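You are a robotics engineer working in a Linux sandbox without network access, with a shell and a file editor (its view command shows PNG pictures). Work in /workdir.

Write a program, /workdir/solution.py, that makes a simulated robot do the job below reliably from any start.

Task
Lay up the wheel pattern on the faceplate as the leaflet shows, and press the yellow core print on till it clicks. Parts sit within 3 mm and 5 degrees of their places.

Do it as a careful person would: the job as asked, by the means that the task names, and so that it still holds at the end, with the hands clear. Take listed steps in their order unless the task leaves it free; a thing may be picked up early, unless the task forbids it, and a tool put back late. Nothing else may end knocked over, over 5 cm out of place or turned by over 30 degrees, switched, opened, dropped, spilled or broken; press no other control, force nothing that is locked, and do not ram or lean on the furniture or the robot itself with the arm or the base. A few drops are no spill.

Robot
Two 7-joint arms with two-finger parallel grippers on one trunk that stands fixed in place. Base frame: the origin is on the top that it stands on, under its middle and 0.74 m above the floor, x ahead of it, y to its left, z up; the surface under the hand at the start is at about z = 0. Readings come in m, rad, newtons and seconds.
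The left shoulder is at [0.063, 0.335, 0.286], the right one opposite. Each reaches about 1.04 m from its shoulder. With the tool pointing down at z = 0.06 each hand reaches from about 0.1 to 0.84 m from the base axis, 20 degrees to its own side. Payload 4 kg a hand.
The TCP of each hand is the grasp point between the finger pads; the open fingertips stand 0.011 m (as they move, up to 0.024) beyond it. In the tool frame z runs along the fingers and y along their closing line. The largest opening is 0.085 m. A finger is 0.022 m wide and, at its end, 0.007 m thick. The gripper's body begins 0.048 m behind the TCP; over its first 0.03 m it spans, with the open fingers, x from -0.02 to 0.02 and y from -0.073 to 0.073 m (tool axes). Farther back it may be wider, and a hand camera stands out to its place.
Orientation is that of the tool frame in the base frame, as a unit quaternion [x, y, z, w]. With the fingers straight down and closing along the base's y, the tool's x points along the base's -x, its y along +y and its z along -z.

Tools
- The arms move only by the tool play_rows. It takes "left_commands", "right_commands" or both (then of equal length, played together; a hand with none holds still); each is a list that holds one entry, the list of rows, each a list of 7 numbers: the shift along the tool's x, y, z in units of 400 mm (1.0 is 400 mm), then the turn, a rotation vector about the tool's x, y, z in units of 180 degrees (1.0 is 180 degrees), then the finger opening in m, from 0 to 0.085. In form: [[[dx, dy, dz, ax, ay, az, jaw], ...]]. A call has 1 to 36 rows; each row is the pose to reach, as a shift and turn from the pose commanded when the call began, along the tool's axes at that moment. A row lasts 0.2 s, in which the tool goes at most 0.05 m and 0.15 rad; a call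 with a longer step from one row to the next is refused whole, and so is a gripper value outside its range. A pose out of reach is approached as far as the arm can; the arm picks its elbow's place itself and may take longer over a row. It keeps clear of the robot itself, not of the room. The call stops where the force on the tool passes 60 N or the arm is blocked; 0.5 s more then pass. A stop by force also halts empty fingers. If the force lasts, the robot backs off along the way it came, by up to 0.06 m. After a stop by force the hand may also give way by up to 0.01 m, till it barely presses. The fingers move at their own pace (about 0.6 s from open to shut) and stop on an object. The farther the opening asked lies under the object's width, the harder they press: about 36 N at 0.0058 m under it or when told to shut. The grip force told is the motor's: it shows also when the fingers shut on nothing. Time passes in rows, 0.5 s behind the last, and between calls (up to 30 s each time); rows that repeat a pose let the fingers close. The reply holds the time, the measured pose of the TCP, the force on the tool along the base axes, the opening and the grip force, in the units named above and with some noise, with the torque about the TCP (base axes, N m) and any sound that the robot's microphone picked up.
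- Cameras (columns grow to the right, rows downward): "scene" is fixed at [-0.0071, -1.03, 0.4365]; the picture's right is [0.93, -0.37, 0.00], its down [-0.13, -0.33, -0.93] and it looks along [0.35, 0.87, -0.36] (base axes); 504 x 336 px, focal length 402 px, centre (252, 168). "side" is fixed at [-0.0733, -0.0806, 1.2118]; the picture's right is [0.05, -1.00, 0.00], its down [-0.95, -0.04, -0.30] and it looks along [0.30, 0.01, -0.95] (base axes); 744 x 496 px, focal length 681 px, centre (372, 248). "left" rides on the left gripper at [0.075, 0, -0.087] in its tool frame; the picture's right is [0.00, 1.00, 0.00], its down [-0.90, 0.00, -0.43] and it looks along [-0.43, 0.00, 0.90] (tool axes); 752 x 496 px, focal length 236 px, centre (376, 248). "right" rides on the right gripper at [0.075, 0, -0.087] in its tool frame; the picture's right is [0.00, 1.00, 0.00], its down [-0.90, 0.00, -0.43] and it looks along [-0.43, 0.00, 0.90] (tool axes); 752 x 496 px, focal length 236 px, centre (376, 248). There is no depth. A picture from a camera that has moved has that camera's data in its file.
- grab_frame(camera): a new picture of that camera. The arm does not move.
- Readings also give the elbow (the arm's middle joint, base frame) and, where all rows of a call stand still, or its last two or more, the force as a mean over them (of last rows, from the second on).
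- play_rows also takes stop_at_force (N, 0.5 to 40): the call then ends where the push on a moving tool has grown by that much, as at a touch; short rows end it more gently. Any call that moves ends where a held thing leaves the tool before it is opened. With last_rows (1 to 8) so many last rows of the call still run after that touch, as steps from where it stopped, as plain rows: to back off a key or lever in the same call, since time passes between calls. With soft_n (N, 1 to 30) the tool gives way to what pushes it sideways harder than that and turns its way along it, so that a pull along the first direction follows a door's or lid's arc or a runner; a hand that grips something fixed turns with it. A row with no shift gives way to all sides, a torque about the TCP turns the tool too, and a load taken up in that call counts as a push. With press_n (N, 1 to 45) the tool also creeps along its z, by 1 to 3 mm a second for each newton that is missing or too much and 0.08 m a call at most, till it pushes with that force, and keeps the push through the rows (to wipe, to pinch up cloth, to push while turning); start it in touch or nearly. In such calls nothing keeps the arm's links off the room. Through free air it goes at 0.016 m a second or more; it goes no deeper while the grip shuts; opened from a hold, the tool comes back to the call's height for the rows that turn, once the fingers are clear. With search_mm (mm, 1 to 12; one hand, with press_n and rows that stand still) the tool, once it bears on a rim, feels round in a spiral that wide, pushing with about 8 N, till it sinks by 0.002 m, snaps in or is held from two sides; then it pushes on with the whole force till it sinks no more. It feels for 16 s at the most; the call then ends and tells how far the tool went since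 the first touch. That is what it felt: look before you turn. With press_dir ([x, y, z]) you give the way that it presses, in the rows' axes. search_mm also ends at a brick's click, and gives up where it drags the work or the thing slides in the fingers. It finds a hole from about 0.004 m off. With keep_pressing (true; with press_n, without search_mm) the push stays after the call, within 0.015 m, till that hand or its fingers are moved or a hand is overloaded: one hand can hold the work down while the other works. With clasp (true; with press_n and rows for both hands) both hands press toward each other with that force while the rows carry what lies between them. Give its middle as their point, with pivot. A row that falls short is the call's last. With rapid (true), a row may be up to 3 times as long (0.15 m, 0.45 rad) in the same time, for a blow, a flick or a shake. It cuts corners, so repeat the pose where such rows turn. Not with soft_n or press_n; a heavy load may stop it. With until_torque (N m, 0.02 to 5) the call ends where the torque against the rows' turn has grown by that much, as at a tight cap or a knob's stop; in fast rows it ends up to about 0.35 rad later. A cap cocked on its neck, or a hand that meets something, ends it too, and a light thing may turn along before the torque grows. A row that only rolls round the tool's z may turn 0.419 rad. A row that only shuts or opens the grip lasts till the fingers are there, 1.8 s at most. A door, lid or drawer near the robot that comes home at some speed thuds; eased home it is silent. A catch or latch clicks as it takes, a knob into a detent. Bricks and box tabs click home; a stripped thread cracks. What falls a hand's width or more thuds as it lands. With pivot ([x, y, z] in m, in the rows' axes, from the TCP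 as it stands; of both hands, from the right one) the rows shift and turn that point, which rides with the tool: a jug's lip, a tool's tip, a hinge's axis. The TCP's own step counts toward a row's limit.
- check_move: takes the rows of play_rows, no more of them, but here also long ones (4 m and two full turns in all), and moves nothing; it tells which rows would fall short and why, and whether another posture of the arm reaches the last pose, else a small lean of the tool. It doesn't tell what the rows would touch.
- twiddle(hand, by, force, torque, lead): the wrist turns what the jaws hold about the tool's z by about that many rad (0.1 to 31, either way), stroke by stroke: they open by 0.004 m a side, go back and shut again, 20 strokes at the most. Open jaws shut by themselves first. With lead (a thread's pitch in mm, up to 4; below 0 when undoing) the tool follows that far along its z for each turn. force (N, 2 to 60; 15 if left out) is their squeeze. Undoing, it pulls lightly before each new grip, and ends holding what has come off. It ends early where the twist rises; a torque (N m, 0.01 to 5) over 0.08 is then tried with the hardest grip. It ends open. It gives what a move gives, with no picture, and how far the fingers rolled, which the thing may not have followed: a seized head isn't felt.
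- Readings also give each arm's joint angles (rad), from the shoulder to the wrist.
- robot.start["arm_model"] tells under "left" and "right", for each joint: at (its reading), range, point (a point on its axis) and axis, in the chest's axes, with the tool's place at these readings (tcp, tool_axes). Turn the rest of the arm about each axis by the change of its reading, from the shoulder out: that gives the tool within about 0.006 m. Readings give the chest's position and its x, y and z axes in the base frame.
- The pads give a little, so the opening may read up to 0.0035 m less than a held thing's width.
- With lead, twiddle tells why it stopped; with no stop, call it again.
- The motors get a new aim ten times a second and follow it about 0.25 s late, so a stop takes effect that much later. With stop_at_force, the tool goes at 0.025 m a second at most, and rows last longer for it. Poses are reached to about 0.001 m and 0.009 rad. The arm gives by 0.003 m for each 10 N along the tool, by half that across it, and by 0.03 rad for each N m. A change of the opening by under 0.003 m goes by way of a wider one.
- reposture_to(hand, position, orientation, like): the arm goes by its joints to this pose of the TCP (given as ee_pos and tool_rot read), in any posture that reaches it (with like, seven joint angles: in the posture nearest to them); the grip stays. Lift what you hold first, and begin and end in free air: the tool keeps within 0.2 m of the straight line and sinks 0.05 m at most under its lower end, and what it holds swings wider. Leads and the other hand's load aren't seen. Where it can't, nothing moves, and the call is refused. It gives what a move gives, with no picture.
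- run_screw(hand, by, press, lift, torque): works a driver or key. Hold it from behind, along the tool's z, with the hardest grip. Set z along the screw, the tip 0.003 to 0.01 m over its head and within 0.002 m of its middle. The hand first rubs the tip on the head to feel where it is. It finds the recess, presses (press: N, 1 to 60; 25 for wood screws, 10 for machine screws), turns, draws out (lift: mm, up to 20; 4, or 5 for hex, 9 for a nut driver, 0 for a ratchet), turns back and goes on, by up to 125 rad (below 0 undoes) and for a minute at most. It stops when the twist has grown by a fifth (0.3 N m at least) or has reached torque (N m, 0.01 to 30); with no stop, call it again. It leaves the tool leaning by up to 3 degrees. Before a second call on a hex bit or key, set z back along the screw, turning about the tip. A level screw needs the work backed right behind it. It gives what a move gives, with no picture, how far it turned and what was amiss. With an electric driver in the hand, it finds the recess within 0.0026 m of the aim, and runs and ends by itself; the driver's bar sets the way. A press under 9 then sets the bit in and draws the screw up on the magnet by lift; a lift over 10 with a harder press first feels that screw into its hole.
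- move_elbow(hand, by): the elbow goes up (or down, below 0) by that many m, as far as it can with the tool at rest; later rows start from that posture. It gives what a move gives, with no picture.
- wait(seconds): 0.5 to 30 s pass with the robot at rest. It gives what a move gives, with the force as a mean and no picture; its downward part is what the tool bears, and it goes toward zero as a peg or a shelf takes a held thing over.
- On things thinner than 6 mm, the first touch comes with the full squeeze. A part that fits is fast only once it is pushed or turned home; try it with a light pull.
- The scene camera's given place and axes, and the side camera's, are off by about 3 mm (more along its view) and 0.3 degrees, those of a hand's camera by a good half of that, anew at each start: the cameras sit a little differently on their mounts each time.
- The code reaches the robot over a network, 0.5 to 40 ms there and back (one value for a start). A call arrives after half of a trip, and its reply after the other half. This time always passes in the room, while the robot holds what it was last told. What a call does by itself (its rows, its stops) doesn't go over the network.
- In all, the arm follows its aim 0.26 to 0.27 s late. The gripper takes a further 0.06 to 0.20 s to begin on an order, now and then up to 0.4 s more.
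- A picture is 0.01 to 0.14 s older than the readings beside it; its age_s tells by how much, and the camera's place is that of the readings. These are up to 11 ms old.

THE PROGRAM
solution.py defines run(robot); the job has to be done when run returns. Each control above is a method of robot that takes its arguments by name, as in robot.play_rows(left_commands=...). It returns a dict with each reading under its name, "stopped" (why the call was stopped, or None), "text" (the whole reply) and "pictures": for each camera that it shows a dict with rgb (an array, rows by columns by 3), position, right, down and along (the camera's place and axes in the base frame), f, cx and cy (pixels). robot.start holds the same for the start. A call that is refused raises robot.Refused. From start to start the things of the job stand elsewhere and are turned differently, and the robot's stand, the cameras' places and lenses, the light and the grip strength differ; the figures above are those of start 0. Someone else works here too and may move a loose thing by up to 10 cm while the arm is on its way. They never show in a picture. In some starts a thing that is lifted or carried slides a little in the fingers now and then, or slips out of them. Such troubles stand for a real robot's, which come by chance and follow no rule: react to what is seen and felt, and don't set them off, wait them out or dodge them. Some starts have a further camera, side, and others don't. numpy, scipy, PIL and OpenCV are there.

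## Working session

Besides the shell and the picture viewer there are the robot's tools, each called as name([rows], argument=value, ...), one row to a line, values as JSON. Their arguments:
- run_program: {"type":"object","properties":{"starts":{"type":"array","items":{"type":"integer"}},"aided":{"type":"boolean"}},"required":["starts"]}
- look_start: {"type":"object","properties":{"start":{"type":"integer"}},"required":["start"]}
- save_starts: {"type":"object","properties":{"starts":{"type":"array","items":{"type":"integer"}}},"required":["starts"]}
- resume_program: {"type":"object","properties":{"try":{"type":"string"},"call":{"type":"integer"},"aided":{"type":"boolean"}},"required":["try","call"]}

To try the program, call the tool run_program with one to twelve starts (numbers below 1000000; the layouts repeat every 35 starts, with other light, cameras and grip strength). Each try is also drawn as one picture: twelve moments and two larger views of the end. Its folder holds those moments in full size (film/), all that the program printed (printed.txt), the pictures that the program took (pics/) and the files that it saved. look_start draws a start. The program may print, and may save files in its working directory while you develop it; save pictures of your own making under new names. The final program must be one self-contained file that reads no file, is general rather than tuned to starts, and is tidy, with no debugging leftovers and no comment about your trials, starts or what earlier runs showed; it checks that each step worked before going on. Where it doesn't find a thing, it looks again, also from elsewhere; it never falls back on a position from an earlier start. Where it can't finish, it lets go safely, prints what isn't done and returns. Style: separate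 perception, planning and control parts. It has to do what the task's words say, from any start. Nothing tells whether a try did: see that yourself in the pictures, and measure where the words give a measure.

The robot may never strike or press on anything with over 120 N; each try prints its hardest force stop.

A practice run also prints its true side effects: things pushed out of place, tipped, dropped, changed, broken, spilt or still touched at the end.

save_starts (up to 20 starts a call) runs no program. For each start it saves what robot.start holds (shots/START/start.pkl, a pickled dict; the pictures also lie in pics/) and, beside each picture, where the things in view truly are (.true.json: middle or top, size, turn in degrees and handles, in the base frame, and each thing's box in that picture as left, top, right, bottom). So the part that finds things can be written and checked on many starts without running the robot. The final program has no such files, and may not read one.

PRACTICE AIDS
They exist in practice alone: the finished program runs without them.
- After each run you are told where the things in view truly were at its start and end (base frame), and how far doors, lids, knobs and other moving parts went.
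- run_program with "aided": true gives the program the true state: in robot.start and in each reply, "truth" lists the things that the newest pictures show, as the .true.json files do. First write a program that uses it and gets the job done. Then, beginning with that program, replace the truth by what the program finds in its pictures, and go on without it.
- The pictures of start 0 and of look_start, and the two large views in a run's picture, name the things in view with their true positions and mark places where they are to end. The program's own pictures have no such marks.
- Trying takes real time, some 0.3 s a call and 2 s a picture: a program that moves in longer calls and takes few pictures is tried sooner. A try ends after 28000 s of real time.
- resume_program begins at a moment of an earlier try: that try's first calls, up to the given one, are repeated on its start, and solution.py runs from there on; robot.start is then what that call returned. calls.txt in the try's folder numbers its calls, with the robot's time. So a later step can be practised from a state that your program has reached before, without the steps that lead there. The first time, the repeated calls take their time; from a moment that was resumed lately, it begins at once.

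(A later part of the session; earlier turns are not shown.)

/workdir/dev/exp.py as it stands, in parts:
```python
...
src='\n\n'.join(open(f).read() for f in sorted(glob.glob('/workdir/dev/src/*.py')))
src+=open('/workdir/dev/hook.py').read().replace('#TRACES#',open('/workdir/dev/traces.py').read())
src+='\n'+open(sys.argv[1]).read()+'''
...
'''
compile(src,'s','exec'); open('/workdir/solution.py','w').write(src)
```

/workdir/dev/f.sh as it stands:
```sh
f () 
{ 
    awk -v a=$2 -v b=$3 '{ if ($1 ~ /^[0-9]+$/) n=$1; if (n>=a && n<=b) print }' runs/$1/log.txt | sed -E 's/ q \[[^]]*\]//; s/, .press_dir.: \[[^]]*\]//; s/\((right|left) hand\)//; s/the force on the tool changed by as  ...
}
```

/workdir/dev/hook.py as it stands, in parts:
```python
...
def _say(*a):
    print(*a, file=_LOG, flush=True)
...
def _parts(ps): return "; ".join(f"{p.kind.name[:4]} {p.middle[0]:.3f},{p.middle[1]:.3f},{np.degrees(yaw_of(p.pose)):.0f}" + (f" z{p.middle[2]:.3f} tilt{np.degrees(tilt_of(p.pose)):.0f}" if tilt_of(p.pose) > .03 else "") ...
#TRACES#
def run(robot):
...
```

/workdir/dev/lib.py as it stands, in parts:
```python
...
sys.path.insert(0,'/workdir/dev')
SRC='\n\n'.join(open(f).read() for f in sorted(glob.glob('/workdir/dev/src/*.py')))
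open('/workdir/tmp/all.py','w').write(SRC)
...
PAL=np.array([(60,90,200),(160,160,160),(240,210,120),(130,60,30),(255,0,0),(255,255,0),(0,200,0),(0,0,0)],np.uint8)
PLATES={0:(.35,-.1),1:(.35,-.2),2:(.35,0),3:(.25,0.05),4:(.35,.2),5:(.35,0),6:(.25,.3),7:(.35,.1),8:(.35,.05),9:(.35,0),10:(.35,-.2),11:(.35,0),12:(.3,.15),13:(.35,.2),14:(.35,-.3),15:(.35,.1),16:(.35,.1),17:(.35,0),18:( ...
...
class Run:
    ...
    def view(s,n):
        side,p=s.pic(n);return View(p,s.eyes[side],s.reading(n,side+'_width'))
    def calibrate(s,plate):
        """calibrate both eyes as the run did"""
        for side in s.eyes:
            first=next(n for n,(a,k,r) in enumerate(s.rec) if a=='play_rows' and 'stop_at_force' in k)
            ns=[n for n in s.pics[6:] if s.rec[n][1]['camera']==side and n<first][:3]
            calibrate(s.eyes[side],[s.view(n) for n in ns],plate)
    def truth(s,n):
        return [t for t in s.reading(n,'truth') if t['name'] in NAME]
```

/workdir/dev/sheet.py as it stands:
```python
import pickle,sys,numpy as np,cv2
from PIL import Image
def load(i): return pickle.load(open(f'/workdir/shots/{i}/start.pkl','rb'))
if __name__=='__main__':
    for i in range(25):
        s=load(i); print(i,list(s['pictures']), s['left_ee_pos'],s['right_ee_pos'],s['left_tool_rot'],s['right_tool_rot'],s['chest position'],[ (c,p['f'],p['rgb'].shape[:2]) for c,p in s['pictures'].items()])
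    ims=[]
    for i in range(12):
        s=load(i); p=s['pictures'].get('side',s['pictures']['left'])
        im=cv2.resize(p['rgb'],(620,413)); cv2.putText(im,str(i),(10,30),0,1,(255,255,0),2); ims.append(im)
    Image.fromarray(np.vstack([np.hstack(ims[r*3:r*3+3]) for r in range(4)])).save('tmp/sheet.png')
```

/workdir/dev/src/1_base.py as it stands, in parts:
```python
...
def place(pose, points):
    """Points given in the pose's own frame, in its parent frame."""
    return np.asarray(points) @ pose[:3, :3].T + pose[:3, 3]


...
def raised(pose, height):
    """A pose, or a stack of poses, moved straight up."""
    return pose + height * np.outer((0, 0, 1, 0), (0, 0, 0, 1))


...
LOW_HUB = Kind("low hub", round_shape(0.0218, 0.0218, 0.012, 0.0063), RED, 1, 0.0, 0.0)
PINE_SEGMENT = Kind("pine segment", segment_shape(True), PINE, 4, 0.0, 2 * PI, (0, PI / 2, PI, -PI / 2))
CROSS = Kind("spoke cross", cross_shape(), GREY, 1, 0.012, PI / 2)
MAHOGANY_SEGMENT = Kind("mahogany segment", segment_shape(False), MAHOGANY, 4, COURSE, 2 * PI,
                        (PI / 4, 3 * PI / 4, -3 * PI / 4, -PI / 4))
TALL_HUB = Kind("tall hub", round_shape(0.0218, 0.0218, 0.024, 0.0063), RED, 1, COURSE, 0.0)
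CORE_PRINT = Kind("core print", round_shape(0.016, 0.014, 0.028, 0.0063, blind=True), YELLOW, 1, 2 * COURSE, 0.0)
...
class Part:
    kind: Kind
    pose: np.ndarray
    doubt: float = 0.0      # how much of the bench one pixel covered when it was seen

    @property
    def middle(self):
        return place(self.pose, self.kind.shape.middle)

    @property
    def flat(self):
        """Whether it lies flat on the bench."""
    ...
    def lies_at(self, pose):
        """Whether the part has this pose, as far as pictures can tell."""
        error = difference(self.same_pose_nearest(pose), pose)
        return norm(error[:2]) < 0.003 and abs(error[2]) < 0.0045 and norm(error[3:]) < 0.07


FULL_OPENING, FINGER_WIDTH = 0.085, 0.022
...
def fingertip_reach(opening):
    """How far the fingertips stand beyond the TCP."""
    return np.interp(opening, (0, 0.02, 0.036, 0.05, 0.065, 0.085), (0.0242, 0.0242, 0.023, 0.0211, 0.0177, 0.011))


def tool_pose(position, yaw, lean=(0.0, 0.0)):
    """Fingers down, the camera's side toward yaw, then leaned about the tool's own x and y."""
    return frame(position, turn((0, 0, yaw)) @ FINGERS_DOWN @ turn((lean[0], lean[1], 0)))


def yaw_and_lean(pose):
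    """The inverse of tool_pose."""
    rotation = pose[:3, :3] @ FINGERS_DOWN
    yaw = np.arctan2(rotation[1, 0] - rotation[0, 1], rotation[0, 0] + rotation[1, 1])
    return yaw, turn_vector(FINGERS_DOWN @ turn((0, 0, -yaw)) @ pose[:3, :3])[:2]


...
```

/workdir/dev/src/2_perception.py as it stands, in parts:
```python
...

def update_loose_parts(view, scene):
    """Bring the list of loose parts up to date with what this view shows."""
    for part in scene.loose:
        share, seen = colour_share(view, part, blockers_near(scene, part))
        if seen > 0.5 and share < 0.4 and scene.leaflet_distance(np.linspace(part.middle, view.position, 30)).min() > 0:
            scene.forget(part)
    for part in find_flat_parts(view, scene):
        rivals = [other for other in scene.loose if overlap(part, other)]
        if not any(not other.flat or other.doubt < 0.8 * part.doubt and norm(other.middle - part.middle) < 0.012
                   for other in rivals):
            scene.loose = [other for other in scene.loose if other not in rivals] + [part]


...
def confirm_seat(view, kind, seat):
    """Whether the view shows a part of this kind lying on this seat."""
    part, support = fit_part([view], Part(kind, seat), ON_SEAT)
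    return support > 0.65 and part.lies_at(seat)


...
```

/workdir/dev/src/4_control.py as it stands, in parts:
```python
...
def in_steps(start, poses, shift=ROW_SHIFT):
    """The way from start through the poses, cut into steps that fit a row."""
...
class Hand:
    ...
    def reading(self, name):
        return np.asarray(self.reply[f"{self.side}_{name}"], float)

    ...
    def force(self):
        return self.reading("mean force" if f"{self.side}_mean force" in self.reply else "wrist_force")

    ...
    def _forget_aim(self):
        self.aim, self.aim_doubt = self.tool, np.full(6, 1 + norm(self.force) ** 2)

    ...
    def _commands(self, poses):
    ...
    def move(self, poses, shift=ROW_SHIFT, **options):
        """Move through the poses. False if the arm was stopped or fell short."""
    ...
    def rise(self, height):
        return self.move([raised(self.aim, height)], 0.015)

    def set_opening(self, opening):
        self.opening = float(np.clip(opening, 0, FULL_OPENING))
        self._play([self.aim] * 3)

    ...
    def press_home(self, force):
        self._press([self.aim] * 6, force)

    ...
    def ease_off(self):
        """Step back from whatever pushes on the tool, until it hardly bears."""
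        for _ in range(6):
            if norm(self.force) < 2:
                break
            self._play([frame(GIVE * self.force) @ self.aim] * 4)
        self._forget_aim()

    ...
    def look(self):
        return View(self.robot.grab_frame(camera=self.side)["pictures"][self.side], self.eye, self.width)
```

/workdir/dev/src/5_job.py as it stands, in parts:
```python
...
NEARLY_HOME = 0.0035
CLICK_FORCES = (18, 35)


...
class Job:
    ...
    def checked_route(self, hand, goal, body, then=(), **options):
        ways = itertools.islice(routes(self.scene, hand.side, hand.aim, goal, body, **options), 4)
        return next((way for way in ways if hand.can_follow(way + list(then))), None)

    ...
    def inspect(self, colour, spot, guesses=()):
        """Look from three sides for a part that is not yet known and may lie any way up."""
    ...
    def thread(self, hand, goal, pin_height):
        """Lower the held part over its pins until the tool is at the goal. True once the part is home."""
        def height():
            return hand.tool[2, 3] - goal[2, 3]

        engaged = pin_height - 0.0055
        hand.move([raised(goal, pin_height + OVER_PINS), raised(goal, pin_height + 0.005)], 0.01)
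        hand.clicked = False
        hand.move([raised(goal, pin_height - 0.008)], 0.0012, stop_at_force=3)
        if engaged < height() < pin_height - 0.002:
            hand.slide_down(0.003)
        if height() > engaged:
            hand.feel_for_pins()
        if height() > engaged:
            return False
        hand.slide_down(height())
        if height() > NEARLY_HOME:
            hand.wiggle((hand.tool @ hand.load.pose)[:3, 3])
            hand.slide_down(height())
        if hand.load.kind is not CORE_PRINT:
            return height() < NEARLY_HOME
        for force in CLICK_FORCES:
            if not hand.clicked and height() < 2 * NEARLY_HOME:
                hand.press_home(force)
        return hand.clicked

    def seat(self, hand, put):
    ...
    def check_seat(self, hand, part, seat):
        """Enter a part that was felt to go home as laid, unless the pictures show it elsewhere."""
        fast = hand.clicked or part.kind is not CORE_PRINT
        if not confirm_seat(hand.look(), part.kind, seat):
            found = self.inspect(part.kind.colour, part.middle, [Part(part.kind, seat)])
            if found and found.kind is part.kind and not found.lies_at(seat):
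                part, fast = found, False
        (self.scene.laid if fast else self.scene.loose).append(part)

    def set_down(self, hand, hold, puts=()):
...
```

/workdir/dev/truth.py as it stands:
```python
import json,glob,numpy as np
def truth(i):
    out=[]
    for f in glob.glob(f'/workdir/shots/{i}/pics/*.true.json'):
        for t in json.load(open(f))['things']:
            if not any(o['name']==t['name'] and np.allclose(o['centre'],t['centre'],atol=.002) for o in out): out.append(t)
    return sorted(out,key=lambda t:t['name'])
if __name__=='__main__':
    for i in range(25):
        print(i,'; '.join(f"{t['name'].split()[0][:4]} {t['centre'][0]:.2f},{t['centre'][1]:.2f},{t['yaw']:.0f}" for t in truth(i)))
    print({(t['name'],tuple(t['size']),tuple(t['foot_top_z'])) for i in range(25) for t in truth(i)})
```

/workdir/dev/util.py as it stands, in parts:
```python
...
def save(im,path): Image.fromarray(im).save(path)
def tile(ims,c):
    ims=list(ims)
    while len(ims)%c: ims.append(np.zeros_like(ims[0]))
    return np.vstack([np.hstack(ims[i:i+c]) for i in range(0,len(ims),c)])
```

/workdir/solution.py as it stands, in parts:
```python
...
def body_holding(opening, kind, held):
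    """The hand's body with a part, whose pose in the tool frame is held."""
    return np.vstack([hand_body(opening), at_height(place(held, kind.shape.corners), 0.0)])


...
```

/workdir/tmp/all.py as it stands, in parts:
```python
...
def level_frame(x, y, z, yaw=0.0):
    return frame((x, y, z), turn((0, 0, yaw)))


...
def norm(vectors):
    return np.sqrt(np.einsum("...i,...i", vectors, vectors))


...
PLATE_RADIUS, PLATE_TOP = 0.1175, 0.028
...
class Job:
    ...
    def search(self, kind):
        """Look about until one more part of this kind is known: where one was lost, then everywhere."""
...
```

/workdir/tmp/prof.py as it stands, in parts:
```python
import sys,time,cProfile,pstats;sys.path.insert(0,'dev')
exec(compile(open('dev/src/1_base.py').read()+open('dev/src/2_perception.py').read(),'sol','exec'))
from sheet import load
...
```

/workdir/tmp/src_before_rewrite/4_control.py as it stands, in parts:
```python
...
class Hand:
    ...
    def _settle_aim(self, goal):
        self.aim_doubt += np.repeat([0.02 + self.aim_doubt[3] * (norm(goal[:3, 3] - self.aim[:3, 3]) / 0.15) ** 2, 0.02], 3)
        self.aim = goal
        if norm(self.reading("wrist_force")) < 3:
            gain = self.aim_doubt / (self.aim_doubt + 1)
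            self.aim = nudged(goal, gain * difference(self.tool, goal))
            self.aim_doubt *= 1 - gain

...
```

run_program(starts=[23,24], aided=true)

```text
start 23: the program ran to its end; ended at 596 s after 324 calls; force stops 0; side effects: none; picture: runs/013_start23/film.png
truly, at the start (base frame, m): notched pine segment middle [0.157, 0.21, 0.012], turned -164.0 degrees; mahogany segment middle [0.106, -0.123, 0.012], turned -68.0 degrees; notched pine segment middle [0.272, 0.208, 0.012], turned 1.0 degrees; mahogany segment middle [0.411, -0.198, 0.012], turned 1.0 degrees; notched pine segment middle [0.388, 0.201, 0.012], turned 12.0 degrees; mahogany segment middle [0.518, -0.451, 0.012], turned 116.0 degrees; notched pine segment middle [0.484, 0.259, 0.012], turned 1.0 degrees; mahogany segment middle [0.606, -0.302, 0.012], turned 102.0 degrees; spoke cross middle [0.347, 0.422, 0.006], turned -101.0 degrees; low hub middle [0.497, -0.141, 0.006], turned -86.0 degrees; tall hub middle [0.352, -0.4, 0.012], turned 29.0 degrees; core print middle [0.228, -0.317, 0.014], turned 31.0 degrees; leaflet middle [0.646, -0.002, 0.133], turned -86.0 degrees
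truly, at the end (base frame, m): notched pine segment middle [0.274, 0.001, 0.04], turned -180.0 degrees; mahogany segment middle [0.405, 0.054, 0.064], turned 45.0 degrees; notched pine segment middle [0.35, -0.077, 0.04], turned -90.0 degrees; mahogany segment middle [0.405, -0.054, 0.064], turned -45.0 degrees; notched pine segment middle [0.351, 0.077, 0.04], turned 90.0 degrees; mahogany segment middle [0.296, 0.054, 0.064], turned 135.0 degrees; notched pine segment middle [0.427, 0.0, 0.04], turned 0.0 degrees; mahogany segment middle [0.295, -0.054, 0.064], turned -135.0 degrees; spoke cross middle [0.351, 0.0, 0.046], turned -90.0 degrees; low hub middle [0.35, 0.001, 0.034], turned -85.0 degrees; tall hub middle [0.35, 0.001, 0.064], turned 28.0 degrees; core print middle [0.35, 0.0, 0.09], turned 31.0 degrees

start 24: the program ran to its end; ended at 647 s after 366 calls; force stops 0; side effects: none; picture: runs/013_start24/film.png
truly, at the start (base frame, m): notched pine segment middle [0.141, -0.189, 0.012], turned -32.0 degrees; mahogany segment middle [0.245, -0.366, 0.012], turned 169.0 degrees; notched pine segment middle [0.382, -0.014, 0.012], turned 10.0 degrees; mahogany segment middle [0.166, -0.625, 0.012], turned -141.0 degrees; notched pine segment middle [0.222, 0.234, 0.012], turned -60.0 degrees; mahogany segment middle [0.442, -0.452, 0.012], turned 140.0 degrees; notched pine segment middle [0.123, -0.019, 0.012], turned -15.0 degrees; mahogany segment middle [0.504, -0.63, 0.012], turned 38.0 degrees; spoke cross middle [0.425, 0.243, 0.006], turned 61.0 degrees; low hub middle [0.374, -0.582, 0.006], turned 153.0 degrees; tall hub middle [0.564, -0.458, 0.012], turned -86.0 degrees; core print middle [0.272, -0.521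, 0.014], turned 29.0 degrees; leaflet middle [0.638, -0.145, 0.133], turned -90.0 degrees
truly, at the end (base frame, m): notched pine segment middle [0.35, -0.123, 0.04], turned 90.0 degrees; mahogany segment middle [0.295, -0.254, 0.064], turned -135.0 degrees; notched pine segment middle [0.427, -0.2, 0.04], turned 0.0 degrees; mahogany segment middle [0.404, -0.254, 0.064], turned -45.0 degrees; notched pine segment middle [0.35, -0.277, 0.04], turned -90.0 degrees; mahogany segment middle [0.296, -0.146, 0.064], turned 135.0 degrees; notched pine segment middle [0.274, -0.2, 0.04], turned -180.0 degrees; mahogany segment middle [0.405, -0.146, 0.064], turned 45.0 degrees; spoke cross middle [0.35, -0.2, 0.046], turned 90.0 degrees; low hub middle [0.351, -0.2, 0.034], turned 152.0 degrees; tall hub middle [0.35, -0.2, 0.064], turned -87.0 degrees; core print middle [0.35, -0.2, 0.09], turned 35.0 degrees; flange clip middle [0.35, 0.98, 0.022], turned -90.0 degrees
```

```bash
cd /workdir; cat > dev/events.py <<'EOF'
"""anomalies in run logs"""
import sys,re,glob,numpy as np
dirs=[d for a in sys.argv[1:] for d in sorted(glob.glob(f'/workdir/runs/{a}*'),key=lambda d:int(d.split('start')[1]))]
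num=lambda s: np.array(re.findall(r'-?\d+\.\d*',s),float)
for d in dirs:
    L=open(d+'/log.txt').read().splitlines()
    last=[l for l in L if re.match(r'\s+\d+ (play|repo)',l)][-1]
    print('==',d.split('/')[-1],'calls',last.split()[0],'t',re.search(r' t ([\d.]+)',last)[1],'searches',sum('search_mm' in l for l in L),open(d+'/printed.txt').read().strip()[-300:])
    kind='';n=''
    for l in L:
        m=re.match(r'\s+(\d+) ',l)
        if m: n=m[1]
        show=None; l=l.replace('array','')
        if l.startswith('choose'):
            kind=l.split("'")[1]
            if l.count("'left'")+l.count("'right'")!=2: show=l[:300]
        elif l.startswith('find_held'):
            v=num(l.split(']',1)[1])
            if len(v)<6 or np.abs(v[:3]).max()>3.3 or np.abs(v[3:6]).max()>3: show=l
        elif l.startswith(('pick_up','seat','confirm_seat')) and 'True' not in l: show=l
        elif l.startswith('thread'):
            v=num(l.split("'off'")[1])
            if 'True' not in l or np.abs(v[:3]).max()>3.3 or np.abs(v[3:]).max()>2: show=l
        elif l.startswith(('search','find_stray','set_down','INJECT','nudge','push')): show=l[:260]
        elif l.startswith(('!','Traceback')) or 'REFUSED' in l or 'Error' in l: show=l[:250]
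        elif m and ' check ' in l[:16]: pass
        elif m and ' play ' in l:
            rows=int(l.split()[3]); s=re.search(r'stopped in row (\d+)',l)
            short=re.sub(r' q \[[^]]*\]|, .press_dir.: \[[^]]*\]|\((left|right) hand\)','',l).replace('the force on the tool changed by as much as was asked','FORCE|').split('|')[0][:200]
            F=num(l.split(' F ')[1])[:3]
            if (s and not any(x in l for x in ('search_mm',"force': 3","force': 4"))) or 'reach' in l or ('heard' in l and 'snap' not in l) or 'left the' in l or np.linalg.norm(F[:2])>7 or abs(F[2])>22: show=short
        if show: print('  ',n,kind[:8],show.strip())
EOF
python dev/events.py 013; . dev/f.sh; f 013_start23 40 100 170 | grep -v update_loose
```

```text
== 013_start23 calls 324 t 596.3 searches 1 
   43 low hub pick_up [0.4s] False
== 013_start24 calls 366 t 647.4 searches 0 
   145 pine seg find_stray_part [3.5s] (([ 0.124, -0.033]), 3, ('pine 0.123,-0.019,-15', 'support', 1.0))
   145 pine seg search [5.7s] ('pine segment', 'pine 0.123,-0.019,-15')
   145 pine seg choose [10.2s] ('pine segment', [('left', 3.3, ([ 0.124, -0.043,  0.029]), ([-79.,  -0.,  40.])), ('left', 0.7, ([0.411, 0.049, 0.029]), ([70.,  0., 40.])), ('left', 0.3, ([0.39 , 0.04 , 0.027]), ([-109.,    0.,    0.])), ('left', 0.4, ([ 0.264, -0.2  ,  0.055]), ([-21.,   0.,   0.]))], 1.2)
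   162 pine seg set_down [0.5s] done
   168 pine seg pick_up [0.4s] False
   180 pine seg find_stray_part [3.6s] (([0.4  , 0.034]), 3, ('pine 0.394,0.033,119', 'support', 1.0))
   180 pine seg search [4.7s] ('pine segment', 'pine 0.394,0.033,119')
   358 core pri thread [0.0s] (True, 'height', -5.3, 'off', ([ 0.8, -0.3, -5.3,  0.1, -0.5, -0.3]))
  40 play r 3  t 88.5 [0.366, -0.0409, 0.1496] w 0.06 F [1.0, 0.4, 0.2]  
  42 play r 19  t 92.9 [0.3478, -0.3986, 0.0749] w 0.06 F [0.1, 0.3, 0.0]  
  43 pic right
pick_up [0.4s] False
choose [1.4s] ('low hub', [('right', 0.3, ([ 0.498, -0.14 ,  0.024]), ([ 7., -0., -0.])), ('right', 0.3, ([0.35 , 0.   , 0.052]), ([-19.,   0.,   0.]))], 0.0)
  46 play r 3  t 95.9 [0.3478, -0.3983, 0.0748] w 0.06 F [0.1, 0.1, 0.4]  
  48 play r 13  t 99.1 [0.4977, -0.1398, 0.0728] w 0.06 F [0.1, -1.0, -0.3]  
  49 pic right
  50 play r 2  t 100.8 [0.4972, -0.1406, 0.0685] w 0.06 F [0.4, 0.5, -0.7]  
  51 play r 10 {'stop_at_force': 6} t 103.4 [0.4967, -0.1403, 0.024] w 0.06 F [-0.1, 0.4, -0.4]  
  52 play r 3  t 104.9 [0.4968, -0.1403, 0.0241] w 0.043 F [0.4, 1.0, -0.3]  
  53 play r 5  t 106.5 [0.4975, -0.1416, 0.074] w 0.043 F [-0.3, 0.0, 1.5]  
pick_up [0.8s] True
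  55 play r 13  t 109.7 [0.3477, 0.0002, 0.14] w 0.043 F [0.4, -0.7, 0.4]  
  56 pic right
find_held_part [0.0s] [-0.6  0.1  0.2 -0.1 -0.4 -0. ]
  58 play r 4  t 111.3 [0.35, -0.0011, 0.1188] w 0.043 F [0.0, -0.7, 0.0]  
  59 play r 12 {'stop_at_force': 3} t 113.7 [0.3505, 0.0009, 0.1114] w 0.043 F [-0.4, -0.9, -0.7] stopped in row 9 : FORCE
  60 play r 4 {'press_n': 5, 'soft_n': 1.5} t 115.0 [0.3503, 0.0008, 0.1056] w 0.043 F [-1.3, -2.3, 1.4]  
  61 play r 32 {'press_n': 5, 'soft_n': 1.5} t 122.0 [0.3506, 0.0007, 0.0519] w 0.043 F [-1.2, -0.9, 5.7]  
thread [0.0s] (True, 'height', -0.3, 'off', ([ 0.2,  0.1, -0.3, -0. , -0. ,  0.1]))
  62 play r 3  t 123.8 [0.3506, 0.0007, 0.0519] w 0.0601 F [-0.8, 0.0, -0.4]  
  63 play r 7  t 125.8 [0.3503, 0.0013, 0.1268] w 0.0601 F [-0.4, 0.3, 0.3]  
  64 pic right
confirm_seat [0.1s] (True, 'low hub', 'support', 0.88, ([ 0.2,  0.8,  0. , -0.7,  0.8, -0. ]))
seat [0.5s] True
  66 play r 34  t 136.2 [0.2537, -0.7117, 0.3488] w 0.0601 F [-0.6, 0.1, 0.1]  
choose [2.9s] ('pine segment', [('left', 0.2, ([0.398, 0.204, 0.027]), ([-58.,   0.,  -0.])), ('left', 0.3, ([0.35 , 0.086, 0.055]), ([40.,  0.,  0.]))], 0.0)
  69 play l 3  t 137.9 [0.2159, 0.7069, 0.3501] w 0.0522 F [0.0, -0.3, 0.5]  
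  71 play l 36  t 145.8 [0.4391, 0.3368, 0.1536] w 0.0522 F [-0.2, 0.7, 0.4]  
  72 play l 15  t 149.3 [0.3973, 0.2041, 0.0763] w 0.0522 F [-0.5, -0.4, -0.2]  
  73 pic left
  74 play l 2  t 150.9 [0.4001, 0.2035, 0.0718] w 0.0522 F [0.0, 0.4, -0.1]  
  75 play l 10 {'stop_at_force': 6} t 153.5 [0.3996, 0.2029, 0.0259] w 0.0522 F [0.6, -0.2, 0.4]  
  76 play l 3  t 155.1 [0.3996, 0.203, 0.0261] w 0.0369 F [0.2, -0.2, 0.6]  
  77 play l 5  t 156.6 [0.3994, 0.2025, 0.0766] w 0.0369 F [0.6, -0.7, -0.5]  
pick_up [0.7s] True
  79 play l 18  t 160.9 [0.3508, 0.0873, 0.1238] w 0.0369 F [-0.1, 1.0, -0.4]  
  80 pic left
find_held_part [0.1s] [-0.1 -0.5 -1.2 -0.  -0.   0.2]
  82 play l 4  t 162.5 [0.3511, 0.0865, 0.103] w 0.0369 F [0.3, -0.3, -0.1]  
  83 play l 12 {'stop_at_force': 3} t 165.3 [0.3505, 0.0858, 0.0923] w 0.0369 F [0.1, -0.4, -1.3] stopped in row 11 : FORCE
  84 play l 24 {'press_n': 5, 'soft_n': 1.5} t 170.7 [0.3509, 0.0854, 0.0541] w 0.0369 F [-1.1, 0.6, 4.8]  
thread [0.0s] (True, 'height', 0.3, 'off', ([-0.6, -0.3,  0.3, -0.2,  0. ,  0.2]))
  85 play l 2  t 171.6 [0.3508, 0.0857, 0.0541] w 0.0369 F [-0.4, -0.7, 5.8]  
  86 play l 3  t 173.4 [0.3505, 0.0861, 0.054] w 0.0521 F [0.3, -1.1, -0.7]  
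  87 play l 5  t 175.0 [0.3516, 0.0871, 0.1123] w 0.0521 F [0.6, -0.5, -0.5]  
  88 pic left
confirm_seat [0.1s] (True, 'pine segment', 'support', 0.91, ([0.3, 0.8, 0.4, 0.3, 0.2, 0.2]))
seat [0.6s] True
choose [2.2s] ('pine segment', [('left', 0.3, ([0.495, 0.259, 0.027]), ([-80.,   0.,  -0.])), ('left', 0.3, ([0.436, 0.   , 0.055]), ([-49.,   0.,   0.]))], 0.0)
  91 play l 3  t 178.6 [0.3515, 0.087, 0.1121] w 0.0521 F [0.2, 0.7, 0.2]  
  93 play l 19  t 183.1 [0.4963, 0.2589, 0.0764] w 0.0521 F [0.1, -0.1, 0.9]  
  94 pic left
  95 play l 2  t 184.4 [0.4945, 0.259, 0.072] w 0.0521 F [0.0, -0.5, 0.2]  
  96 play l 10 {'stop_at_force': 6} t 187.0 [0.4943, 0.2586, 0.0259] w 0.0521 F [-0.4, 0.2, 0.3]  
  97 play l 3  t 188.6 [0.4942, 0.2586, 0.0257] w 0.0366 F [0.5, 0.0, 0.0]  
  98 play l 5  t 190.1 [0.4954, 0.2587, 0.0767] w 0.0366 F [1.6, -0.2, -0.9]  
pick_up [0.5s] True
  100 play l 15  t 193.8 [0.4358, 0.0005, 0.1243] w 0.0366 F [-0.8, -1.0, -1.1]  
```

```bash
cd /workdir; . dev/f.sh; f 013_start24 156 170 230; f 013_start24 352 366 170; cat > tmp/v4.py <<'EOF'
import sys; sys.path.insert(0,'/workdir/dev')
from lib import *
R=Run('/workdir/runs/013_start24'); R.calibrate(level_frame(*PLATES[24],PLATE_TOP))
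v=R.view(168); print([(t['centre'],t['yaw']) for t in R.truth(168) if 'pine' in t['name']])
util.save(util.tile([v.rgb.astype(np.uint8),PAL[v.classes]],2),'tmp/a.png')
EOF
python tmp/v4.py
```

```text
  156 play l 3  t 289.8 [0.1238, -0.0422, 0.0287] w 0.0376 F [0.3, 0.0, -0.4]  
  157 play l 5  t 291.3 [0.124, -0.0426, 0.0793] w 0.0376 F [-0.6, 0.1, 0.0]  
pick_up [0.6s] True
  159 play l 26  t 297.5 [0.4103, 0.0494, 0.0776] w 0.0376 F [-0.5, -0.9, -1.3]  
  160 play l 16 {'stop_at_force': 4} t 300.9 [0.4103, 0.049, 0.0286] w 0.0376 F [1.0, 0.5, 0.8] stopped in row 15 : FORCE
  161 play l 3  t 302.3 [0.4103, 0.049, 0.0286] w 0.0528 F [0.6, 0.4, -0.9]  
  162 play l 5  t 303.8 [0.4115, 0.05, 0.0791] w 0.0528 F [-0.8, -0.6, 0.3]  
set_down [0.5s] done
choose [0.7s] ('pine segment', [('left', 0.3, ([0.39 , 0.04 , 0.027]), ([-109.,    0.,    0.])), ('left', 0.4, ([ 0.264, -0.2  ,  0.055]), ([-21.,   0.,   0.]))], 0.0)
  165 play l 3  t 305.7 [0.4115, 0.0501, 0.0789] w 0.0528 F [-0.5, 0.0, -0.2]  
  167 play l 27  t 311.7 [0.3903, 0.0394, 0.0767] w 0.0528 F [-0.4, -0.2, -0.4]  
  168 pic left
update_loose_parts [0.2s] tall 0.565,-0.458,-0; maho 0.166,-0.626,-141; maho 0.504,-0.629,38; core 0.271,-0.521,-0; maho 0.441,-0.452,140; maho 0.246,-0.365,169; spok 0.424,0.244,61; pine 0.395,0.032,120
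pick_up [0.4s] False
  170 play l 17  t 316.0 [0.3683, 0.0555, 0.1903] w 0.0528 F [0.4, 0.0, 0.0]  
  352 play r 23  t 626.3 [0.3502, -0.2, 0.1452] w 0.0308 F [0.9, -0.4, -0.7]  
  353 pic right
find_held_part [0.0s] [ 0.1  0.1  0.8  0.1  0.8 -0. ]
  355 play r 4  t 627.8 [0.3501, -0.2001, 0.1261] w 0.0308 F [0.0, -0.2, -0.7]  
  356 play r 12 {'stop_at_force': 3} t 630.8 [0.3501, -0.2006, 0.1127] w 0.0308 F [0.0, -0.3, -0.2]  
  357 play r 6 {'press_n': 5, 'soft_n': 1.5} t 632.5 [0.3501, -0.2002, 0.1077] w 0.0308 F [-0.6, 0.2, 5.9]  
  358 play r 6 {'press_n': 18} t 634.3 [0.3508, -0.2002, 0.1018] w 0.03 F [-3.1, -0.9, 14.5]  {'heard': 'snap'}
thread [0.0s] (True, 'height', -5.3, 'off', ([ 0.8, -0.3, -5.3,  0.1, -0.5, -0.3]))
  359 play r 4  t 635.6 [0.3508, -0.2003, 0.1018] w 0.03 F [3.0, 1.4, -2.5]  
  360 play r 4  t 636.9 [0.3508, -0.2003, 0.1018] w 0.03 F [0.2, 0.8, 3.0]  
  361 play r 4  t 638.3 [0.3508, -0.2003, 0.1018] w 0.03 F [-0.8, 0.4, 0.1]  
  362 play r 3  t 639.8 [0.3504, -0.2003, 0.1019] w 0.0481 F [0.0, 0.4, -0.3]  
  363 play r 3  t 641.0 [0.3503, -0.1999, 0.1315] w 0.0481 F [0.3, -0.7, -0.2]  
  364 pic right
confirm_seat [0.1s] (True, 'core print', 'support', 0.86, ([ 0.2, -0.3,  0.8, -0.6, -0. ,  0. ]))
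seat [0.7s] True
  366 play r 28  t 647.4 [0.2528, -0.7122, 0.3505] w 0.0481 F [0.7, 0.1, -0.5]  
[([0.35, -0.123, 0.04], 90.0), ([0.427, -0.2, 0.04], 0.0), ([0.35, -0.277, 0.04], -90.0), ([0.394, 0.033, 0.012], 119.0)]
```

View /workdir/tmp/a.png

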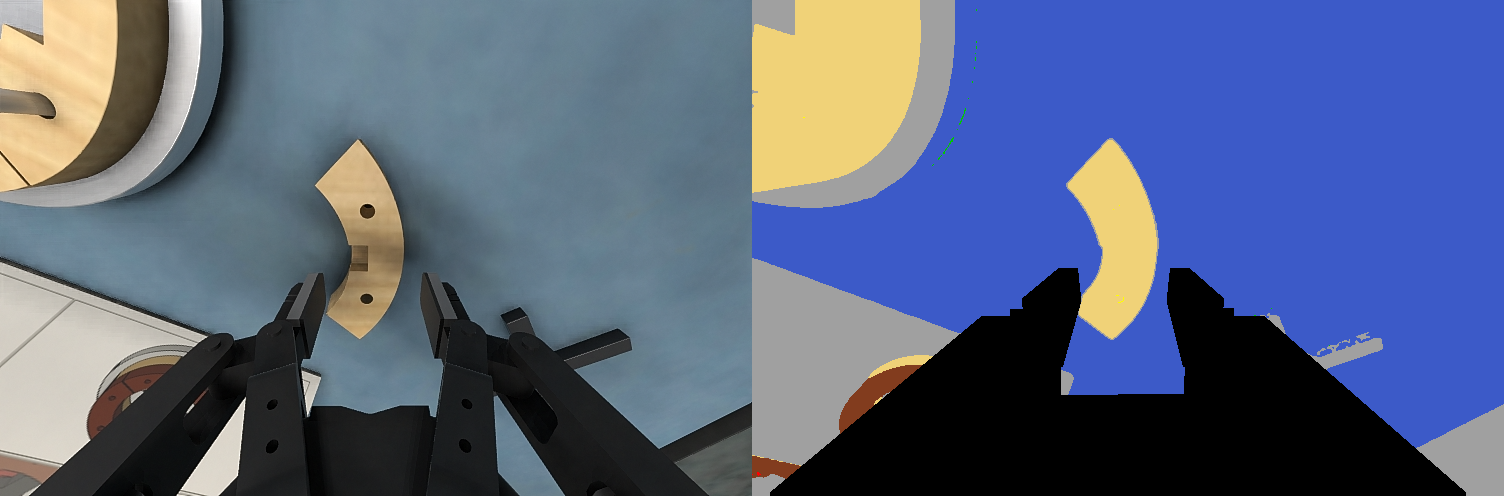

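```bash
cd /workdir; cat > tmp/s3.py <<'EOF'
import sys,glob,pickle,numpy as np
for d in sorted(glob.glob('runs/0[01][1389]_*')):
    rec=pickle.load(open(d+'/rec.pkl','rb'))
    for n,(a,k,r) in enumerate(rec):
        if isinstance(r,dict) and 'snap' in str(r.get('heard')):
            s='left' if 'left_commands' in k else 'right'
            p=next(rec[m][2] for m in range(n-1,0,-1) if rec[m][0]=='play_rows')
            z=lambda r:[t['centre'][2] for t in r['truth'] if t['name']=='core print']
            print(d[5:],'grip',r[s+'_finger_force'],'z',p[s+'_ee_pos'][2],z(p),'->',r[s+'_ee_pos'][2],z(r),'F',r[s+'_wrist_force'],'w',p[s+'_width'],r[s+'_width'],(r['stopped'] or '')[:20])
EOF
python tmp/s3.py
```

```text
Traceback (most recent call last):
  File "/workdir/tmp/s3.py", line 3, in <module>
    rec=pickle.load(open(d+'/rec.pkl','rb'))
                    ~~~~^^^^^^^^^^^^^^^^^^^
FileNotFoundError: [Errno 2] No such file or directory: 'runs/003_start0/rec.pkl'
```

```bash
cd /workdir; sed -i "s#'runs/0\[01\]\[1389\]_\*')#'runs/00[89]_*')+glob.glob('runs/01[13]_*')#" tmp/s3.py; python tmp/s3.py
```

```text
008_start0 grip 30.5 z 0.1244 [0.108] -> 0.0995 [0.09] F [-0.3, -0.3, 13.7] w 0.0309 0.0309 
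008_start1 grip 27.4 z 0.1239 [0.108] -> 0.0993 [0.09] F [-1.8, -2.5, 15.6] w 0.0309 0.0309 
008_start2 grip 26.0 z 0.124 [0.108] -> 0.1016 [0.09] F [-1.1, 2.7, 16.7] w 0.0306 0.0306 
008_start3 grip 24.6 z 0.1244 [0.108] -> 0.0993 [0.09] F [-0.3, 0.8, 12.5] w 0.0309 0.0309 
009_start10 grip 28.5 z 0.1241 [0.108] -> 0.0996 [0.09] F [-2.4, -4.2, 14.3] w 0.0307 0.0307 
009_start11 grip 26.1 z 0.1262 [0.109] -> 0.1037 [0.09] F [-4.4, 4.8, 17.3] w 0.0303 0.0303 
009_start4 grip 31.2 z 0.1237 [0.108] -> 0.1037 [0.09] F [-1.0, -1.6, 16.1] w 0.0306 0.0306 
009_start5 grip 26.6 z 0.1237 [0.108] -> 0.0992 [0.09] F [1.8, 3.3, 12.8] w 0.0307 0.0306 
009_start6 grip 26.9 z 0.1257 [0.108] -> 0.1048 [0.09] F [-0.5, -2.8, 12.5] w 0.0306 0.0306 
009_start8 grip 22.9 z 0.1252 [0.109] -> 0.1009 [0.09] F [0.6, 2.7, 12.5] w 0.0308 0.0308 
009_start9 grip 19.4 z 0.1241 [0.108] -> 0.1002 [0.09] F [-0.6, 1.0, 14.3] w 0.0303 0.0303 
011_start12 grip 23.9 z 0.1117 [0.095] -> 0.0996 [0.09] F [-3.9, -1.0, 16.2] w 0.031 0.0306 
011_start13 grip 32.5 z 0.1097 [0.095] -> 0.104 [0.09] F [-5.6, -8.4, 17.3] w 0.0307 0.0307 
011_start14 grip 17.6 z 0.1107 [0.095] -> 0.0991 [0.09] F [-1.9, -1.8, 17.3] w 0.0308 0.0307 
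011_start15 grip 19.0 z 0.1098 [0.094] -> 0.0991 [0.09] F [0.8, 1.1, 13.3] w 0.0309 0.0309 
011_start17 grip 22.4 z 0.1066 [0.092] -> 0.1002 [0.09] F [-4.1, 8.8, 17.5] w 0.0305 0.0301 
011_start18 grip 24.0 z 0.1115 [0.095] -> 0.1019 [0.09] F [-0.7, -1.5, 12.1] w 0.0307 0.0304 
011_start19 grip 23.9 z 0.1072 [0.091] -> 0.1007 [0.09] F [-2.0, 5.8, 18.9] w 0.0307 0.0304 
011_start20 grip 35.2 z 0.1145 [0.095] -> 0.1059 [0.09] F [-2.4, -3.1, 15.3] w 0.0307 0.0307 
011_start21 grip 30.6 z 0.11 [0.094] -> 0.0996 [0.09] F [-2.0, 1.8, 14.2] w 0.0309 0.0309 
011_start22 grip 28.4 z 0.1118 [0.095] -> 0.1044 [0.09] F [0.1, -5.3, 17.6] w 0.0308 0.0302 
011_start7 grip 25.2 z 0.1107 [0.094] -> 0.1033 [0.09] F [-0.6, -5.2, 15.2] w 0.0307 0.0302 
013_start23 grip 35.2 z 0.1075 [0.091] -> 0.1063 [0.09] F [-4.1, 3.2, 16.3] w 0.0306 0.0306 
013_start24 grip 24.2 z 0.1077 [0.091] -> 0.1018 [0.09] F [-3.1, -0.9, 14.5] w 0.0308 0.03 
```

```bash
cd /workdir; cat > dev/ed.py <<'EOF'
def edit(path, pairs):
    path='/workdir/dev/src/'+path
    s=open(path).read()
    for a,b in pairs:
        assert s.count(a)==1,(path,a,s.count(a))
        s=s.replace(a,b)
    open(path,'w').write(s)
EOF
cat > dev/inject.py <<'EOF'
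# drop test: open the fingers somewhere along a carry
_CHANCE = {LOW_HUB: .7, PINE_SEGMENT: .3, CROSS: .7, MAHOGANY_SEGMENT: .3, TALL_HUB: .7, CORE_PRINT: .8}
_carry, _done, _rng = Job.carry, set(), []
def _dropping_carry(job, hand, goal):
    if not _rng: _rng.append(np.random.default_rng(int(np.asarray(job.robot.start["pictures"]["scene"]["rgb"]).sum()) + _SEED))
    key = len(job.scene.laid)
    if key not in _done:
        _done.add(key)
        if _rng[0].random() < _CHANCE[hand.load.kind]:
            way = job.checked_route(hand, goal, body_holding(round(hand.load_width, 3), hand.load.kind, hand.load.pose), stay_low=True)
            if way:
                steps = in_steps(hand.aim, way, 0.03); k = int(len(steps) * _rng[0].random() ** _BIAS)
                steps += [steps[-1]] * 3
                if k > 30: hand.move(steps[:k - 30]); steps, k = steps[k - 30:], 30
                cmd = hand._commands(steps[:k + 3]); name = hand.load.kind.name
                for row in list(cmd.values())[0][0][k:]: row[6] = hand.load_width + 0.008
                hand.reply = hand.robot.play_rows(**cmd); hand._forget_aim()
                try: hand.set_opening(hand.opening)
                finally:
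                    T = hand.robot.wait(seconds=1.5).get("truth", [])
                    T = sorted((t for t in T if name in t["name"]), key=lambda t: norm(np.array(t["centre"]) - steps[k][:3, 3]))
                    _say("INJECT", name, "at", steps[k][:3, 3].round(3), "from plate", round(norm(steps[k][:2, 3] - job.scene.plate[:2, 3]), 3), "->", [(t["centre"], t["yaw"], t.get("tilt")) for t in T[:1]])
    return _carry(job, hand, goal)
Job.carry = _dropping_carry
EOF
cat > dev/build.py <<'EOF'
import glob,sys
src='\n\n'.join(open(f).read() for f in sorted(glob.glob('/workdir/dev/src/*.py')))
if 'final' not in sys.argv:
    extra=open('/workdir/dev/traces.py').read()
    if 'drop' in sys.argv: extra+=f'_SEED,_BIAS={sys.argv[2]},{sys.argv[3]}\n'+open('/workdir/dev/inject.py').read()
    if 'with' in sys.argv: extra+=open(sys.argv[sys.argv.index('with')+1]).read()
    src+=open('/workdir/dev/hook.py').read().replace('#TRACES#',extra)
compile(src,'s','exec')
open('/workdir/solution.py','w').write(src)
print(len(src.splitlines()),'lines')
EOF
cd dev; python - <<'EOF'
from ed import edit
edit('1_base.py',[("    doubt: float = 0.0      # how much of the bench one pixel covered when it was seen","    doubt: float = np.inf   # how much of the bench one pixel covered when it was seen")])
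edit('2_perception.py',[('''    update_loose_parts(view, scene)
    if part.flat:''','''    part.doubt = np.inf
    update_loose_parts(view, scene)
    if part.flat:''')])
edit('4_control.py',[('''self.reading("mean force" if f"{self.side}_mean force" in self.reply else "wrist_force")''','''self.reading("wrist_force")''')])
edit('5_job.py',[
('''        if hand.load.kind is not CORE_PRINT:
            return height() < NEARLY_HOME
        for force in CLICK_FORCES:
            if not hand.clicked and height() < 2 * NEARLY_HOME:
                hand.press_home(force)
        return hand.clicked
''','''        if hand.load.kind is CORE_PRINT and height() < 2 * NEARLY_HOME:
            for force in CLICK_FORCES:
                if not hand.clicked:
                    hand.press_home(force)
            return True
        return height() < NEARLY_HOME

    def tamp(self, hand, seat):
        """Press the core print, standing on its pin, with the shut fingertips."""
        on_top = tool_pose(place(seat, (0, 0, CORE_PRINT.shape.height + fingertip_reach(0))), yaw_and_lean(hand.aim)[0])
        hand.rise(0.02)
        hand.set_opening(0.002)
        if hand.move([raised(on_top, 0.03), raised(on_top, 0.01)], 0.01):
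            hand.move([on_top], 0.002, stop_at_force=4)
            hand.press_home(TAMPING_FORCE)
            hand.ease_off()
            hand.rise(0.02)
        hand.set_opening(FULL_OPENING)
'''),
('''        fast = hand.clicked or part.kind is not CORE_PRINT
        if not confirm_seat(hand.look(), part.kind, seat):
            found = self.inspect(part.kind.colour, part.middle, [Part(part.kind, seat)])
            if found and found.kind is part.kind and not found.lies_at(seat):
                part, fast = found, False
        (self.scene.laid if fast else self.scene.loose).append(part)
''','''        seen_home = confirm_seat(hand.look(), part.kind, seat)
        if part.kind is CORE_PRINT and seen_home and not hand.clicked:
            self.tamp(hand, seat)
            seen_home = confirm_seat(hand.look(), part.kind, seat)
        fast = hand.clicked or part.kind is not CORE_PRINT
        if not seen_home:
            found = self.inspect(part.kind.colour, part.middle, [Part(part.kind, seat)])
            if found and found.kind is part.kind and not found.lies_at(seat):
                part, fast = found, False
        (self.scene.laid if fast else self.scene.loose).append(part)
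'''),
("CLICK_FORCES = (18, 35)\n","CLICK_FORCES, TAMPING_FORCE = (12, 18), 30                  # newtons\n"),
])
EOF
cd ..; echo 'CLICK_FORCES = ()' > tmp/notamp.py; python dev/build.py drop 1 1.0 with tmp/notamp.py
```

```text
1910 lines
```

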